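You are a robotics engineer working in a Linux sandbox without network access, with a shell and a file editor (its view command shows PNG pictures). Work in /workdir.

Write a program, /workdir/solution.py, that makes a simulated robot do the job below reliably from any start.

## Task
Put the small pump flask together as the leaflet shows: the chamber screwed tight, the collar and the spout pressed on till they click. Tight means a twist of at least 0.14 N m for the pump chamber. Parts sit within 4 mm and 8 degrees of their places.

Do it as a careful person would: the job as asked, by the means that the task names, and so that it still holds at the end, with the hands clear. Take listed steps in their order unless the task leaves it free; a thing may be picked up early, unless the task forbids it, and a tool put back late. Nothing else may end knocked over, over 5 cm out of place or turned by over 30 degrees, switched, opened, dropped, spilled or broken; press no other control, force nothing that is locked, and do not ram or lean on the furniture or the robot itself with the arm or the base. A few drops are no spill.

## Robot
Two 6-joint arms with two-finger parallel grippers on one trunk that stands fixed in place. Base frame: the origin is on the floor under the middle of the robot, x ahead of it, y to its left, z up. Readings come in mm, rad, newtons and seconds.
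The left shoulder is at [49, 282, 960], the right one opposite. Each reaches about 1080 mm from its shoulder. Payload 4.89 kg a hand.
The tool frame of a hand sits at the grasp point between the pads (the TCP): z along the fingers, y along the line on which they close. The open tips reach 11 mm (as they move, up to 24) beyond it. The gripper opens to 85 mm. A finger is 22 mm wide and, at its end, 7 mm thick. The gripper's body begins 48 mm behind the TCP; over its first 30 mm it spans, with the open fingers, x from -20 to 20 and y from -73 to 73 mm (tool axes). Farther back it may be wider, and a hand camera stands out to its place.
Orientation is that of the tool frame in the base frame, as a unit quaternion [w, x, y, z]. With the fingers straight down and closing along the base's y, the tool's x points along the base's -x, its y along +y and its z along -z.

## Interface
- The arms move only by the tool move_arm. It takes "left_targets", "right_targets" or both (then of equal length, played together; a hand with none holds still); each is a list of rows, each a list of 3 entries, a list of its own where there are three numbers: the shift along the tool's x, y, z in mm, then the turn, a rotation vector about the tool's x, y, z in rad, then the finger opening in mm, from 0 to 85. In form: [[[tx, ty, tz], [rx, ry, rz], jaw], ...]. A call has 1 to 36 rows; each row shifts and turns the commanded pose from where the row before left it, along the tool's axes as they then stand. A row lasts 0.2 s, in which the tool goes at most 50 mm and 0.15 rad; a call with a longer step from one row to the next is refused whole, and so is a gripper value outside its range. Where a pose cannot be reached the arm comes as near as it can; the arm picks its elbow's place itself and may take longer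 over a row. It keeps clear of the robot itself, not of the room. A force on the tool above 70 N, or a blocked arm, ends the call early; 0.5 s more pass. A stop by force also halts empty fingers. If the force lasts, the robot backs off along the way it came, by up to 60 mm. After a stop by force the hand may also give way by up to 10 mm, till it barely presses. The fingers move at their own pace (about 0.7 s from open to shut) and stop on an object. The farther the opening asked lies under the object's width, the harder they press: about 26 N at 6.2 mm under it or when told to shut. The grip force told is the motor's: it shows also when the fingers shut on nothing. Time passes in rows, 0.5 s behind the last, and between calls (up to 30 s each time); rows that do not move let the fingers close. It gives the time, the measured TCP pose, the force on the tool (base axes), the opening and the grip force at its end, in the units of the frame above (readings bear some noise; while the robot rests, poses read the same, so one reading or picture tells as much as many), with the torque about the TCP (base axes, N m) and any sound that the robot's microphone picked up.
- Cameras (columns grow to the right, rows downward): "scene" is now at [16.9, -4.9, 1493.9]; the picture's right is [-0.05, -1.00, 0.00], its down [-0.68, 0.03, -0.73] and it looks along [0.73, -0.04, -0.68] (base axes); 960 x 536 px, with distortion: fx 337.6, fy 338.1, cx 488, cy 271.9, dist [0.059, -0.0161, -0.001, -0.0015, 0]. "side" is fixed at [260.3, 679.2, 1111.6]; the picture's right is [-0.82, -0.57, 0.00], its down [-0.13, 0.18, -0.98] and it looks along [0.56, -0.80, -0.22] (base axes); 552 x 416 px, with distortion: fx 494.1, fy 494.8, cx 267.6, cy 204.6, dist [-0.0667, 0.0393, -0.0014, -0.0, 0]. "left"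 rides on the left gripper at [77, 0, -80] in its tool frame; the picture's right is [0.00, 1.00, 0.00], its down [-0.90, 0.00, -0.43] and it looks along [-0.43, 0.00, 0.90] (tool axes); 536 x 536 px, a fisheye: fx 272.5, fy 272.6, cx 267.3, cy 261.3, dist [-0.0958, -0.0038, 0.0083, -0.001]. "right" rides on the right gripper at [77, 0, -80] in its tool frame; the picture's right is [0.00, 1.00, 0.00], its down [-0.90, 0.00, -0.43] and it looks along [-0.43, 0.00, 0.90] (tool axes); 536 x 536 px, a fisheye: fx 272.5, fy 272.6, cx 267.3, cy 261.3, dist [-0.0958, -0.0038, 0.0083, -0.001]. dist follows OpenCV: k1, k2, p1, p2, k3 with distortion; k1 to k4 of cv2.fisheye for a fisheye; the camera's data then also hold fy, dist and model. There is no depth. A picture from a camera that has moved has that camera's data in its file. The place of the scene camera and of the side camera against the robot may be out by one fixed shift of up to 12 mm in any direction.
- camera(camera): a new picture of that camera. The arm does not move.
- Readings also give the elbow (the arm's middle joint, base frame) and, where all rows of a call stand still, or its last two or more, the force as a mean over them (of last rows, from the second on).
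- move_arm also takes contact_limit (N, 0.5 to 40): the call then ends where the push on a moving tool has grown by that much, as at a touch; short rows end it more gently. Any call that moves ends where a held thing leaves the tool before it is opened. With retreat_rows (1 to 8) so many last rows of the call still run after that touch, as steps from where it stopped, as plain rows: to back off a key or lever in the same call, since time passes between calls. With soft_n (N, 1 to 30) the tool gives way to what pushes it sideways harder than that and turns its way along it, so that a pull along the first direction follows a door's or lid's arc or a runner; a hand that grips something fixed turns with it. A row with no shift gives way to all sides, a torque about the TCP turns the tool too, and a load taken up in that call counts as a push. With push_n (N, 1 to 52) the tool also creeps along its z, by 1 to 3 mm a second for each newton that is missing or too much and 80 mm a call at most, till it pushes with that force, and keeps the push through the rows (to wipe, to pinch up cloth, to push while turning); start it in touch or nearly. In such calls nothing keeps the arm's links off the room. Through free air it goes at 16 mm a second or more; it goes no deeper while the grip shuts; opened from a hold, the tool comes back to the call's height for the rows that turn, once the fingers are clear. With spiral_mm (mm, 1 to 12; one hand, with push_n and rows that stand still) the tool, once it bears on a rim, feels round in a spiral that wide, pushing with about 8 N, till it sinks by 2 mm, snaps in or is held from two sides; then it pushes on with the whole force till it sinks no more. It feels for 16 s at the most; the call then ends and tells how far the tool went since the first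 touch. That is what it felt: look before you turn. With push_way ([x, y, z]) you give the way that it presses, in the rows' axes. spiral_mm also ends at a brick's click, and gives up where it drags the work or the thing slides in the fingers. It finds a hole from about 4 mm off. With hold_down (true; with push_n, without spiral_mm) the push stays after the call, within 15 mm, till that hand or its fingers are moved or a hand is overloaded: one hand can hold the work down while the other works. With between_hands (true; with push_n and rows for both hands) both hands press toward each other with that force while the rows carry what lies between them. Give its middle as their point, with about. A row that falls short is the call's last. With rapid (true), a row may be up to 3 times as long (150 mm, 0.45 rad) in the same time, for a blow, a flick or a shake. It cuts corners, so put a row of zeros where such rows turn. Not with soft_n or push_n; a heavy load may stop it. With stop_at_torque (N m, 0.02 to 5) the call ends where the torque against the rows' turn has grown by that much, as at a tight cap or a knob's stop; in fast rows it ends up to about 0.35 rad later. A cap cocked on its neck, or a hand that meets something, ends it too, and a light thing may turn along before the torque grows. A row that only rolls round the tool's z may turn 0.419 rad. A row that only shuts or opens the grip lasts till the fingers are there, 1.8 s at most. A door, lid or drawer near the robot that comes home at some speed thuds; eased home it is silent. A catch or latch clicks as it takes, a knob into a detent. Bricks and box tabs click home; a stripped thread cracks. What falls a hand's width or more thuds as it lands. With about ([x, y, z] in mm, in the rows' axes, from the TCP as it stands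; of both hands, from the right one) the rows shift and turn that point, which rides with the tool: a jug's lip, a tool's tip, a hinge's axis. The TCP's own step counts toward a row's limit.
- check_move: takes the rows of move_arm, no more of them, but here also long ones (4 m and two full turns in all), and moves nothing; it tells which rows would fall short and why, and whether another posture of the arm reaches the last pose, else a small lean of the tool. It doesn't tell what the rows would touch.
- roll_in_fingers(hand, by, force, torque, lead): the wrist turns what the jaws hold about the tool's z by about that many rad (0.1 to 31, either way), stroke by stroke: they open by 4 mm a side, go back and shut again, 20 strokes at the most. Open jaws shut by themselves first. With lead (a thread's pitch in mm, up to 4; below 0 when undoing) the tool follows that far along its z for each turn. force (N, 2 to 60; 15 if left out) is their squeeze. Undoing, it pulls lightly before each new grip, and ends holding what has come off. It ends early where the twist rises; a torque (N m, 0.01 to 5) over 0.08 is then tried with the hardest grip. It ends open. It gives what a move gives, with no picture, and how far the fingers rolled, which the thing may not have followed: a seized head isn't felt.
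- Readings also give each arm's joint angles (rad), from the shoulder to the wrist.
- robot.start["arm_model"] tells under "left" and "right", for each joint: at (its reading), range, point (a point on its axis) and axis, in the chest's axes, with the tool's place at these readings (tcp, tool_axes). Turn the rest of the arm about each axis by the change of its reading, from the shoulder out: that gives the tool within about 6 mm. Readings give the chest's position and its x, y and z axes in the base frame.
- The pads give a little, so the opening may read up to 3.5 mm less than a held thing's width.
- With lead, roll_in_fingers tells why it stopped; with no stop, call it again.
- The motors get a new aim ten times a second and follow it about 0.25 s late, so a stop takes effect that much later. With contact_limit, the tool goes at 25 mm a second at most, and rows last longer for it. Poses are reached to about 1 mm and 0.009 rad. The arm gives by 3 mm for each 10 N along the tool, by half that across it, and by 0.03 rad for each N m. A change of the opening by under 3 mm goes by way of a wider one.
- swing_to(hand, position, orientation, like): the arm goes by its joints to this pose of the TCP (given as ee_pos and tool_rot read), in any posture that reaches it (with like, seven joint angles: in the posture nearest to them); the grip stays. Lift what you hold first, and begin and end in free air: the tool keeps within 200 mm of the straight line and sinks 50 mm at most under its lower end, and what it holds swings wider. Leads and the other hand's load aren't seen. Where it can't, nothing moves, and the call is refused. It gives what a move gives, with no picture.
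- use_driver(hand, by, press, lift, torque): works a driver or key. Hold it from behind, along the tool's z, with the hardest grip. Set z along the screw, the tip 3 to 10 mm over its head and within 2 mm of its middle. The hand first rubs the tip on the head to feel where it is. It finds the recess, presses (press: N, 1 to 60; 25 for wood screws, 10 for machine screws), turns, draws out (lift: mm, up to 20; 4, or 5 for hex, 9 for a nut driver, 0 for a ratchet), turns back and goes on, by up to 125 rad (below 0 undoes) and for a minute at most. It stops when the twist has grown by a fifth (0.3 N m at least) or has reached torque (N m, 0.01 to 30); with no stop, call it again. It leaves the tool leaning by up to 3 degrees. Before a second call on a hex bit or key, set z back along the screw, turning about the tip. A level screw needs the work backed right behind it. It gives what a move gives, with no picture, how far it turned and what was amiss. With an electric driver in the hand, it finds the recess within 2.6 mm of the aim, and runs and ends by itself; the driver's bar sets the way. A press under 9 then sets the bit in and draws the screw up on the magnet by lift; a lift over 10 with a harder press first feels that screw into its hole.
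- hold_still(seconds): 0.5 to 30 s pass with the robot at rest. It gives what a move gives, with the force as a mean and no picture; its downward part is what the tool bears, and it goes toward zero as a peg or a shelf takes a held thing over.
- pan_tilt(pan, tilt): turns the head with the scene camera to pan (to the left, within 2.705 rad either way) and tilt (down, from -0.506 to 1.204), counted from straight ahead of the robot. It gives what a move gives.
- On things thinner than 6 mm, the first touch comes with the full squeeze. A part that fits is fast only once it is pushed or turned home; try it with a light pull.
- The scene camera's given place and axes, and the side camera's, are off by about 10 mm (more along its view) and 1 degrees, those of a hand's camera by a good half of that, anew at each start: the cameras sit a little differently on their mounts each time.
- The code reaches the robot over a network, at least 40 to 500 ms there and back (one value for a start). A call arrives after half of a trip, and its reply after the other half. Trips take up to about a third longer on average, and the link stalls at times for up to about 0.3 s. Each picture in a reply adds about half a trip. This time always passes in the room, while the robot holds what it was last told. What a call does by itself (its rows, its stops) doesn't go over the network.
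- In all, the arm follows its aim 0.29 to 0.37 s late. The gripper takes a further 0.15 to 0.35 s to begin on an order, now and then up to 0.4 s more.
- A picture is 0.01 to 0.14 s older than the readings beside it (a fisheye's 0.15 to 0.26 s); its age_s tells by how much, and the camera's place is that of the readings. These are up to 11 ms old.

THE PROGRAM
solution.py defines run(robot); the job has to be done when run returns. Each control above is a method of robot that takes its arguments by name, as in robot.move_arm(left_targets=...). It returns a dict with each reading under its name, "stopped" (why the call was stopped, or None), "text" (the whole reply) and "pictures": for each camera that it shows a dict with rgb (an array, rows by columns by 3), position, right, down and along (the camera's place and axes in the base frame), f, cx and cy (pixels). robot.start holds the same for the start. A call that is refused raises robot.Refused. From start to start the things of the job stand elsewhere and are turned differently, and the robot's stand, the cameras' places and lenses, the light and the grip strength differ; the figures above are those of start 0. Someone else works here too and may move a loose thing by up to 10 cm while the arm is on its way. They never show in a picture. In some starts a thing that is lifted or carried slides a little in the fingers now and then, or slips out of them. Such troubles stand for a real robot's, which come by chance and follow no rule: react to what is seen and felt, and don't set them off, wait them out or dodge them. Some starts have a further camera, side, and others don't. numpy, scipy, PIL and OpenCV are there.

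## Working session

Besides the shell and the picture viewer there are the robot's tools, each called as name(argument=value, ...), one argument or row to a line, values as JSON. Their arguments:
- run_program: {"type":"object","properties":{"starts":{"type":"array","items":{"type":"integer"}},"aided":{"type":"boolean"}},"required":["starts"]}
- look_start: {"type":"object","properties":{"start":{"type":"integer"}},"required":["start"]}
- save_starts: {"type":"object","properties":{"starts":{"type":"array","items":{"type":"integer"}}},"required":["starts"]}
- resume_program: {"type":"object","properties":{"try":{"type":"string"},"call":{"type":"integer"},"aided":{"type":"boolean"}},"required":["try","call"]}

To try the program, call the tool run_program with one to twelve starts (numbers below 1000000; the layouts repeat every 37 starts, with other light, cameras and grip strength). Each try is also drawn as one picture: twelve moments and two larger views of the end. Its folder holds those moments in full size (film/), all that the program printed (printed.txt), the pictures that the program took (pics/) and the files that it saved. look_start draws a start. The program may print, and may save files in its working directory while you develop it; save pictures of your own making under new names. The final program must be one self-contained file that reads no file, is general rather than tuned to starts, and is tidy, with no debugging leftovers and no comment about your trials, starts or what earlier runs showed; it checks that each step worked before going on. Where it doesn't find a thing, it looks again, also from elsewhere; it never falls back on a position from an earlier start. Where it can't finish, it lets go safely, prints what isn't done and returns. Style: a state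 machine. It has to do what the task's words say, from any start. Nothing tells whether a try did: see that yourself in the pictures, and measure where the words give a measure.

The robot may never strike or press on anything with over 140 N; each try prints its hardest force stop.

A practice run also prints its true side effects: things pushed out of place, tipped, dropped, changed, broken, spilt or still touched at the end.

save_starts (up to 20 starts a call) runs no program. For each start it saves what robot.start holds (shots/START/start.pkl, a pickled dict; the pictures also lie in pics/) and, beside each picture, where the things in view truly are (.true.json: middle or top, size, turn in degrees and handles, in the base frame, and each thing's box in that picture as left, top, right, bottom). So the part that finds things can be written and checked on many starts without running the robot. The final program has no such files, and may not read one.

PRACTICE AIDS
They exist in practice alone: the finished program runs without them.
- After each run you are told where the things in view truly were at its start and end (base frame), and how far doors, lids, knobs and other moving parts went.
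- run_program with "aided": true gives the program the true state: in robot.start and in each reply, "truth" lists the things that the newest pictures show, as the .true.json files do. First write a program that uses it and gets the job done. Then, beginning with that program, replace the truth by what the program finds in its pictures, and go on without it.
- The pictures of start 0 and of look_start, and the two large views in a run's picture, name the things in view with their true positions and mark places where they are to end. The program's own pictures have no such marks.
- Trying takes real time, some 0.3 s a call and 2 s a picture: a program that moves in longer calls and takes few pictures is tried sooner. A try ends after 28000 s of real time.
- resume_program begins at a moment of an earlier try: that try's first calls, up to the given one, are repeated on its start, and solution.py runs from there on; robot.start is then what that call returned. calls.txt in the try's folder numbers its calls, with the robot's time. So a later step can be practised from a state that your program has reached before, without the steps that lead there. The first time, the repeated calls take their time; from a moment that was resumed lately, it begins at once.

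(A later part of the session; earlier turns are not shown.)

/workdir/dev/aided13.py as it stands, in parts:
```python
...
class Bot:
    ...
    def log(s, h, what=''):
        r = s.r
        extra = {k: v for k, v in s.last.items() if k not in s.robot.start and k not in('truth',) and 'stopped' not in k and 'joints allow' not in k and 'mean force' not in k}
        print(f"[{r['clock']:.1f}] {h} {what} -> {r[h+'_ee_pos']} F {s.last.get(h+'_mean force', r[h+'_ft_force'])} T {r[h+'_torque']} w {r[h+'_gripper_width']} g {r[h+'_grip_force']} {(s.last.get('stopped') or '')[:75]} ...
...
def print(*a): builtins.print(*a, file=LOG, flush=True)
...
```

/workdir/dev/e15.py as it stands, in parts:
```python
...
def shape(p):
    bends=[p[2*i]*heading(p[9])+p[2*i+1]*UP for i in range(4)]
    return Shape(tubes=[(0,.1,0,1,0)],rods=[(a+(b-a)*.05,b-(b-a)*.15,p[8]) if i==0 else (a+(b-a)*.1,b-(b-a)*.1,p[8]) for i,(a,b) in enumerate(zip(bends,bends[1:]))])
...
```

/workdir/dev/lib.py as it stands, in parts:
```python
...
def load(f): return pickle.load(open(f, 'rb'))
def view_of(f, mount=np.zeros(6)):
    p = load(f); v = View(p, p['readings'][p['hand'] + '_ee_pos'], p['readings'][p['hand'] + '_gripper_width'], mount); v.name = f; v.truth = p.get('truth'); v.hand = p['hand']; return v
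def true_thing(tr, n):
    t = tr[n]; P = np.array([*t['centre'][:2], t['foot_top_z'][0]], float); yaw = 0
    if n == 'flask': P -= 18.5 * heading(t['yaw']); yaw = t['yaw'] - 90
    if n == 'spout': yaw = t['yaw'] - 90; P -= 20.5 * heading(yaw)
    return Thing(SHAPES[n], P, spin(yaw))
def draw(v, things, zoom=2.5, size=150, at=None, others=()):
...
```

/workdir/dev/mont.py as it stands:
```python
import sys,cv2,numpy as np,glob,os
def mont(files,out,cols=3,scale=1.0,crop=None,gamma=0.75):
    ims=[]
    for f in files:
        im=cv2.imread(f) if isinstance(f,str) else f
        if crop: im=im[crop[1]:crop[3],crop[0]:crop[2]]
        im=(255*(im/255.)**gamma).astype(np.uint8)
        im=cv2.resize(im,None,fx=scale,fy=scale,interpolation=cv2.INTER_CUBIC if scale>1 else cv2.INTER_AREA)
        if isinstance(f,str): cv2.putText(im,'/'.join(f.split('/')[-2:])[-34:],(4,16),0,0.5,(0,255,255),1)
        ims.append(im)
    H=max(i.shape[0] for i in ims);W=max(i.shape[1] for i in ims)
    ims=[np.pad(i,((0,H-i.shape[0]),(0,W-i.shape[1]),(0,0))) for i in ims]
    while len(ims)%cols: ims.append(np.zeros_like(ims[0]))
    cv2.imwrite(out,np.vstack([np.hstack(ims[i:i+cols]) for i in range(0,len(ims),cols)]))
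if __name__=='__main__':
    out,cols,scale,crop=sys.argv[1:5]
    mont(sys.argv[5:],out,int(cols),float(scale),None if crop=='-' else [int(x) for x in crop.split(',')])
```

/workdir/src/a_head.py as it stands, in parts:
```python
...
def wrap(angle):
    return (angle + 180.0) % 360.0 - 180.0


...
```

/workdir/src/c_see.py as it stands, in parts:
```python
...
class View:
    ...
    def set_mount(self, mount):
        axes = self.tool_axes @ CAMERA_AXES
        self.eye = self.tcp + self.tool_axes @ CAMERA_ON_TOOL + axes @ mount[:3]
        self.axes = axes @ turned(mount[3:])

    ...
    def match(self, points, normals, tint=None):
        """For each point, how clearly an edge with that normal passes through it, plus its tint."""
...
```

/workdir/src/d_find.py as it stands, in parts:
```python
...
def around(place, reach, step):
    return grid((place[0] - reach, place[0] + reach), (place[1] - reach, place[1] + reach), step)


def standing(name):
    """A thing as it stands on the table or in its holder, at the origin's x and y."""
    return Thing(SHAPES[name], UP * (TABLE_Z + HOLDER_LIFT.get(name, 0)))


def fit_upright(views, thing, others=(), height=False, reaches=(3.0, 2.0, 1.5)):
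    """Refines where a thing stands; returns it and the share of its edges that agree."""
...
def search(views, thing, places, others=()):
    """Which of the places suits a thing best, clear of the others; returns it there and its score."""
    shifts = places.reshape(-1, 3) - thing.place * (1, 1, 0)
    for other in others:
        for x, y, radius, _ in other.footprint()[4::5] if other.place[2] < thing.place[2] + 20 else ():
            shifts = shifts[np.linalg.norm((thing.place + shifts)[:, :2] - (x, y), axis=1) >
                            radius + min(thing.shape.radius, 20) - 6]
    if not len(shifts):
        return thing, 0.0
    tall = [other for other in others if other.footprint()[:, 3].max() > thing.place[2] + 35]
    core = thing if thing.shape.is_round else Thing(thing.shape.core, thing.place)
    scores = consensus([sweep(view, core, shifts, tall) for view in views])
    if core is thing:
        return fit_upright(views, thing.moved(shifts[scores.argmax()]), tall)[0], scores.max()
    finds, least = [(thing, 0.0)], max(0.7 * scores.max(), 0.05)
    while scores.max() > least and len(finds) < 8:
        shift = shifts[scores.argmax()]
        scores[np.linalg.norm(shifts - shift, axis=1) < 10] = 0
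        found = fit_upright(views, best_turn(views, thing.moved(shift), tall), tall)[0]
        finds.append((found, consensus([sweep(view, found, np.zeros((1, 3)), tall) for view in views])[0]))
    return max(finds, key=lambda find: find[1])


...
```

```bash
cd /workdir; export OMP_NUM_THREADS=1; sed -i 's/max(0.7 \* scores.max(), 0.05)/max(0.5 * scores.max(), 0.05)/' src/d_find.py; cat > dev/e19.py <<'E'
from lib import *
M = pickle.load(open('dev/mounts.pkl', 'rb'))
for n in sys.argv[1:]:
  for kind in ('look','down'):
    out=[];t0=time.time()
    for s in range(1,9):
        fs=sorted(glob.glob(f'runs/013_start{s}/*_{n}_{kind}.pkl'))
        v=view_of(fs[-1]); v.set_mount(M[s,v.hand]); T=true_thing(v.truth,n); F=true_thing(v.truth,'flask')
        t,sc=search([v],standing(n),around(T.place+(1,.7,0),40,1.5),[F])
        t2,sc2=search([v],standing(n),around(T.place+v.tool_axes@(0,75,0),30,1.5),[F])
        a=fit_upright([v],t,[F])[1]
        out.append('%.2f/%.2f a%.2f %.1f%s'%(sc,sc2,a,np.linalg.norm(t.place-T.place),'' if T.shape.is_round else ' y%.0f'%wrap(t.yaw-T.yaw)))
    print(n[:5],kind,' | '.join(out),'%.0fs'%(time.time()-t0),flush=True)
E
(python dev/e19.py gasket siphon chamber valve spring bellows plunger > /tmp/o1 2>&1 & python dev/e19.py collar spout > /tmp/o2 2>&1; wait); cat /tmp/o1 /tmp/o2
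```

```text
gaske look 0.69/0.17 a0.59 0.5 | 0.67/0.09 a0.67 0.5 | 0.68/0.10 a0.63 0.9 | 0.70/0.12 a0.70 1.0 | 0.64/0.22 a0.59 0.7 | 0.66/0.30 a0.59 0.5 | 0.67/0.05 a0.68 0.1 | 0.70/0.09 a0.65 0.9 3s
gaske down 0.17/0.17 a0.28 21.7 | 0.49/0.09 a0.65 0.5 | 0.54/0.12 a0.61 1.7 | 0.45/0.10 a0.61 0.6 | 0.48/0.19 a0.62 1.6 | 0.49/0.30 a0.60 1.2 | 0.51/0.07 a0.61 1.3 | 0.53/0.11 a0.62 1.6 3s
sipho look 0.33/0.11 a0.50 1.2 | 0.37/0.11 a0.55 0.6 | 0.43/0.08 a0.56 0.9 | 0.35/0.18 a0.51 1.0 | 0.35/0.12 a0.50 0.5 | 0.34/0.12 a0.50 0.5 | 0.40/0.10 a0.56 0.2 | 0.23/0.10 a0.47 0.8 3s
sipho down 0.39/0.16 a0.47 1.7 | 0.35/0.15 a0.48 0.8 | 0.45/0.10 a0.47 2.7 | 0.27/0.14 a0.40 1.5 | 0.42/0.13 a0.52 1.0 | 0.32/0.15 a0.47 1.3 | 0.34/0.10 a0.43 1.2 | 0.29/0.08 a0.39 1.0 3s
chamb look 0.58/0.10 a0.62 0.3 | 0.57/0.15 a0.65 0.3 | 0.57/0.17 a0.54 0.8 | 0.39/0.13 a0.53 0.9 | 0.56/0.13 a0.65 0.5 | 0.58/0.17 a0.63 0.5 | 0.55/0.11 a0.53 1.0 | 0.46/0.16 a0.61 0.5 3s
chamb down 0.55/0.19 a0.59 0.9 | 0.58/0.22 a0.61 1.0 | 0.59/0.19 a0.47 1.2 | 0.50/0.15 a0.57 0.6 | 0.55/0.20 a0.57 1.3 | 0.58/0.16 a0.59 0.6 | 0.60/0.20 a0.44 3.4 | 0.45/0.11 a0.52 1.1 2s
valve look 0.51/0.03 a0.45 0.4 | 0.57/0.30 a0.55 0.4 | 0.63/0.14 a0.56 0.3 | 0.65/0.15 a0.55 0.5 | 0.49/0.03 a0.52 0.6 | 0.58/0.28 a0.49 1.0 | 0.61/0.06 a0.54 0.7 | 0.58/0.10 a0.49 0.2 2s
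valve down 0.46/0.01 a0.43 1.5 | 0.44/0.20 a0.52 0.7 | 0.47/0.17 a0.45 0.4 | 0.44/0.12 a0.47 0.3 | 0.41/0.03 a0.39 2.5 | 0.50/0.26 a0.51 0.4 | 0.45/0.07 a0.48 1.7 | 0.46/0.07 a0.56 0.7 2s
sprin look 0.41/0.19 a0.63 0.4 | 0.42/0.16 a0.49 0.4 | 0.43/0.18 a0.59 1.2 | 0.31/0.30 a0.44 1.2 | 0.40/0.15 a0.52 1.2 | 0.42/0.16 a0.65 1.0 | 0.41/0.06 a0.57 5.3 | 0.36/0.05 a0.62 0.5 2s
sprin down 0.32/0.15 a0.62 0.7 | 0.33/0.20 a0.56 0.5 | 0.39/0.19 a0.56 1.2 | 0.23/0.24 a0.42 1.5 | 0.27/0.15 a0.54 0.9 | 0.33/0.12 a0.60 1.0 | 0.32/0.10 a0.62 0.5 | 0.29/0.09 a0.44 5.5 2s
bello look 0.49/0.09 a0.62 0.4 | 0.46/0.11 a0.56 0.5 | 0.50/0.10 a0.64 0.7 | 0.48/0.13 a0.51 0.6 | 0.45/0.08 a0.59 0.4 | 0.49/0.10 a0.64 0.7 | 0.48/0.13 a0.63 0.6 | 0.41/0.12 a0.53 1.3 3s
bello down 0.48/0.12 a0.60 1.2 | 0.48/0.13 a0.48 1.7 | 0.55/0.11 a0.66 1.1 | 0.57/0.13 a0.62 0.4 | 0.45/0.13 a0.53 1.2 | 0.48/0.15 a0.64 0.6 | 0.38/0.16 a0.55 1.7 | 0.36/0.10 a0.47 1.9 3s
plung look 0.81/0.11 a0.58 0.8 | 0.83/0.11 a0.53 0.3 | 0.77/0.12 a0.63 0.2 | 0.58/0.14 a0.50 0.5 | 0.83/0.12 a0.58 0.9 | 0.82/0.11 a0.58 0.4 | 0.72/0.10 a0.62 0.5 | 0.75/0.11 a0.55 0.8 3s
plung down 0.66/0.08 a0.65 1.1 | 0.65/0.11 a0.55 0.6 | 0.65/0.11 a0.65 0.3 | 0.59/0.15 a0.59 0.5 | 0.64/0.11 a0.57 0.9 | 0.62/0.06 a0.65 0.6 | 0.53/0.07 a0.61 0.7 | 0.68/0.13 a0.63 1.2 3s
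colla look 0.52/0.10 a0.59 0.3 | 0.46/0.13 a0.56 0.7 | 0.47/0.19 a0.64 0.7 | 0.52/0.14 a0.61 1.0 | 0.49/0.08 a0.58 0.3 | 0.48/0.08 a0.57 0.4 | 0.53/0.07 a0.63 0.7 | 0.36/0.07 a0.51 0.9 3s
colla down 0.34/0.16 a0.53 0.2 | 0.42/0.12 a0.51 0.4 | 0.45/0.08 a0.65 1.5 | 0.45/0.18 a0.53 1.3 | 0.42/0.10 a0.55 0.7 | 0.47/0.07 a0.58 0.4 | 0.39/0.07 a0.54 2.3 | 0.25/0.09 a0.43 1.6 3s
spout look 0.53/0.19 a0.50 0.6 y-1 | 0.52/0.24 a0.53 1.3 y0 | 0.39/0.22 a0.45 1.0 y-0 | 0.41/0.00 a0.44 1.2 y-0 | 0.62/0.24 a0.56 0.7 y0 | 0.58/0.18 a0.50 0.9 y-0 | 0.46/0.19 a0.49 0.9 y0 | 0.66/0.17 a0.52 1.1 y1 39s
spout down 0.29/0.24 a0.30 39.1 y173 | 0.33/0.14 a0.34 40.2 y-176 | 0.32/0.21 a0.40 39.2 y177 | 0.35/0.10 a0.42 1.1 y2 | 0.45/0.23 a0.54 0.4 y-0 | 0.37/0.24 a0.40 39.4 y-177 | 0.40/0.12 a0.51 0.3 y0 | 0.33/0.19 a0.42 0.7 y1 35s
```

```bash
cd /workdir; export OMP_NUM_THREADS=1; cat > dev/e20.py <<'E'
from lib import *
M = pickle.load(open('dev/mounts.pkl', 'rb'))
ims=[]
for s,n,kind in [(7,'spring','look'),(8,'spring','down'),(4,'spring','look'),(8,'siphon','look'),(1,'spout','down'),(7,'spring','held'),(7,'spring','over'),(7,'spring','done'),(7,'valve','over'),(7,'valve','done')]:
    v=view_of(sorted(glob.glob(f'runs/013_start{s}/*_{n}_{kind}.pkl'))[-1]); v.set_mount(M[s,v.hand]); T=true_thing(v.truth,n); F=true_thing(v.truth,'flask')
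    t=search([v],standing(n),around(T.place+(1,.7,0),40,1.5),[F])[0] if kind in('look','down') else T
    ims.append(draw(v,[t],zoom=2.5,size=150))
cv2.imwrite('v/a.png',np.vstack([np.hstack(ims[:5]),np.hstack(ims[5:])]))
E
python dev/e20.py && echo ok
```

```text
ok
```

View /workdir/v/a.png

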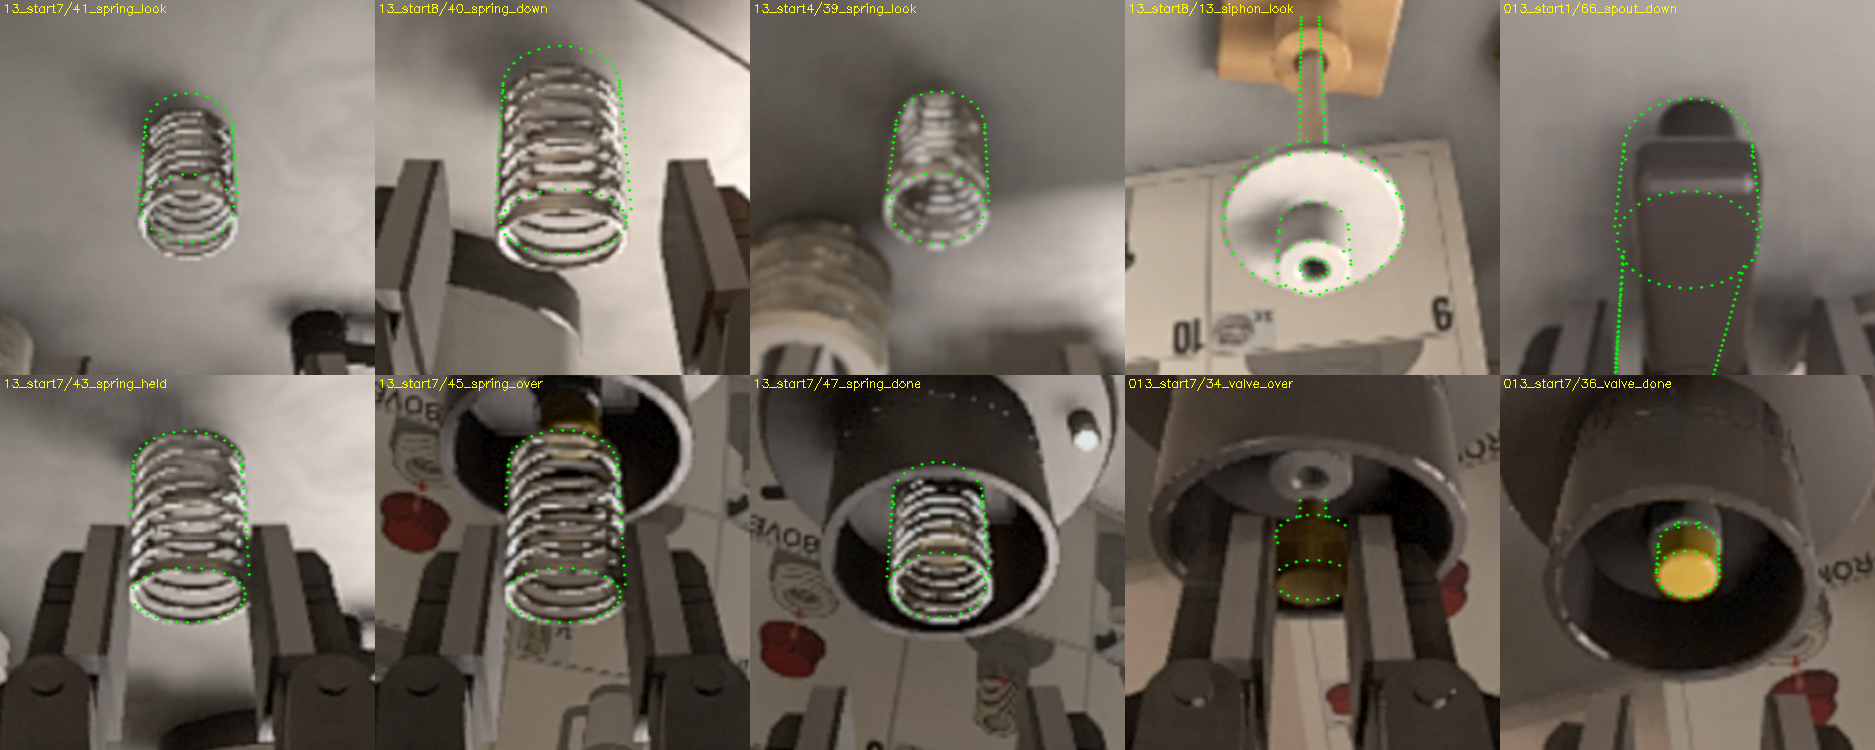

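```bash
cd /workdir; python - <<'E'
import re,collections
D=collections.defaultdict(list); W=collections.defaultdict(list)
for s in range(1,9):
    n=None
    for l in open(f'runs/013_start{s}/log.txt'):
        m=re.match(r'\s+plan (\w+)',l)
        if m: n=m[1]; first=True
        m=re.match(r'\s+foot at ([\d.]+) (seat)?',l)
        if m: D[n].append(('|%d: '%s if m[2] else '>')+'%.1f'%float(m[1]))
        m=re.search(r'grip 0 .* w ([\d.]+) g ([\d.]+)',l)
        if m and first: W[n].append('%s/%d'%(m[1],float(m[2]))); first=False
for n in D: print(n,' '.join(D[n]),'\n     W',*W[n])
E
grep -A60 "plan chamber" runs/013_start4/log.txt | cut -c1-200 | sed -n 24,34p;  grep -B14 -A3 "NOTE strokes" runs/013_start4/log.txt | cut -c1-220
```

```text
gasket |1: 876.5 |2: 886.9 |3: 886.0 |4: 891.7 >886.0 |5: 892.1 >887.7 |6: 891.9 >885.7 |7: 887.2 >886.4 |8: 891.4 >886.2 
     W 0.0/30 46.7/19 47.5/24 47.7/31 47.4/37 47.7/31 46.9/26 47.4/23
siphon |1: 766.3 |2: 777.9 >770.0 |3: 770.2 |4: 770.0 |5: 778.4 >769.9 |6: 777.1 >770.1 |7: 779.5 >770.1 |8: 770.0 
     W 15.4/37 15.8/19 16.1/23 15.7/32 15.4/37 16.1/32 16.2/27 16.1/24
chamber |1: 892.3 |2: 890.0 |3: 890.4 |4: 895.8 >890.4 |5: 890.5 |6: 896.2 >890.3 |7: 895.1 >890.5 |8: 894.8 >890.7 
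     W 58.0/37 57.3/19 57.4/24 57.2/31 57.6/37 57.8/31 57.5/26 57.5/23
valve |1: 902.9 |2: 907.2 |3: 907.2 |4: 906.7 |5: 906.9 |6: 907.3 |7: 907.1 |8: 906.8 
     W 14.0/37 13.8/19 14.0/23 14.2/32 13.8/38 14.3/31 13.8/27 13.9/24
spring |1: 906.3 |2: 906.3 |3: 906.3 |4: 906.6 |5: 906.1 |6: 906.3 |7: 906.4 |8: 906.2 
     W 24.4/37 23.4/19 23.8/23 24.1/31 23.9/37 23.7/32 24.0/26 24.0/23
bellows |1: 907.6 |2: 906.9 |3: 885.1 |4: 907.8 |5: 908.9 |6: 906.5 |7: 907.4 |8: 907.2 
     W 48.7/37 48.6/19 47.9/19 0.0/18 47.9/31 47.8/37 48.4/31 48.8/27 48.5/23
plunger |1: 942.4 |2: 942.2 |3: 941.5 |4: 942.6 |5: 942.2 |6: 942.3 |7: 942.4 |8: 942.5 
     W 39.7/37 39.5/19 39.5/23 39.0/32 39.0/37 39.7/31 39.6/27 39.4/23
collar |1: 931.9 |2: 931.9 |3: 945.8 >941.0 |4: 931.9 |5: 948.2 >931.8 |6: 844.1 |7: 931.8 |8: 931.8 
     W 58.0/37 58.1/19 58.1/23 56.9/31 58.1/31 57.9/37 0.3/25 57.1/26 58.1/23
spout |1: 888.7 >880.3 |2: 880.1 |3: 888.4 >880.1 |4: 889.4 >879.9 |5: 880.2 |6: 880.1 |7: 878.0 |8: 879.9 
     W 20.9/37 21.3/19 20.9/24 20.8/31 20.6/37 21.1/31 20.8/26 20.7/23
   TRUE flask [869.0, -2.0, 817.0] yaw -88.0 tilt 0 [740.0, 894.0] {}
[120.4] left spiral -> [863.2, 19.6, 937.9] F [0.59, -0.9, 4.5] T [0.03, 0.04, 0.04] w 57.2 g 31.6 stopped in row 3 (left hand): it sank and bears again, or is held from two  {'the left tool went sinc
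   foot at 890.3690309961665 clock: 120.4
left_ee_pos: [863.2, 19.6, 937.9]
left_tool_rot: [0.165, 0.228, 0.959, -0.04]
left_ft_force: [-0.8, -1.2, 1.8]
left_mean force: [0.59, -0.9, 4.5]
left_torque: [0.03, 0.04, 0.04]
left_grip
   TRUE chamber [868.0, 17.0, 915.0] yaw -104.0 tilt 0 [890.0, 939.0] {}
   TRUE flask [869.0, -1.0, 817.0] yaw -88.0 tilt 0 [740.0, 894.0] {}
[218.1] left go [863.42  14.9  916.09] -> [865.6, 14.7, 931.9] F [-5.6, 6.7, 23.5] T [0.24, 0.04, 0.05] w 58.0 g 31.5  
[223.2] left turn -100 -> [869.2, 21.1, 929.9] F [-5.7, 3.0, 21.7] T [-0.12, 0.33, 0.04] w 58.0 g 31.8  
[224.8] left go [866.66  22.79 931.26] -> [869.1, 20.4, 930.3] F [0.8, -0.1, 0.1] T [-0.14, -0.09, 0.04] w 58.0 g 31.2  
[226.5] left grip 66 -> [869.5, 20.8, 932.7] F [-0.02, 0.08, -1.4] T [0.01, 0.0, 0.01] w 65.4 g 0.1  
[229.9] left turn 100 -> [866.4, 13.9, 932.7] F [-0.3, 0.0, 0.6] T [0.0, 0.01, 0.07] w 65.4 g 0.1  
[231.8] left grip 0 -> [866.0, 14.1, 933.4] F [-0.36, 1.78, 1.24] T [0.02, 0.03, 0.02] w 57.5 g 31.4  
[233.3] left go [863.42  14.9  915.26] -> [866.1, 15.0, 933.0] F [-5.5, 8.0, 24.6] T [0.22, -0.02, 0.08] w 57.3 g 31.6  
[238.8] left turn -100 -> [869.9, 21.5, 931.1] F [-1.7, 2.0, 2.0] T [0.05, 0.07, -0.03] w 57.3 g 31.1 stopped in row 22 (left hand): the torque grew by the amount asked; the com 
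[239.7] left turn -4 -> [870.4, 21.3, 931.1] F [-1.7, -0.7, 2.8] T [0.04, 0.01, 0.28] w 57.3 g 30.5  
   twist 0.2901110712773135 [-0.48, -0.84, 2.26]
[242.3] left grip 68 -> [870.5, 21.3, 930.0] F [-0.07, -0.15, 0.45] T [0.0, 0.0, -0.01] w 68.7 g 0.1  
[243.7] left go [870.18  21.38 991.1 ] -> [870.8, 22.4, 990.5] F [0.3, -0.9, -0.4] T [-0.05, -0.02, -0.02] w 68.7 g 0.1  
   TRUE chamber [871.0, 17.0, 907.0] yaw 70.0 tilt 0 [883.0, 932.0] {}
   TRUE flask [870.0, -2.0, 817.0] yaw -94.0 tilt 0 [740.0, 894.0] {}
NOTE strokes 8 twist 0.29 flask turned -6.0
   plan valve clear 48.2 dyaw 0
[245.5] left go [ 870.18   21.38 1010.  ] -> [870.4, 21.6, 1009.1] F [0.7, -0.3, 1.0] T [0.02, 0.0, 0.05] w 85.2 g 0.2  
[248.2] left go [ 721.34  246.74 1010.  ] -> [721.4, 246.5, 1008.4] F [1.1, -0.3, -0.1] T [-0.01, 0.01, 0.0] w 29.9 g 0.0  
```

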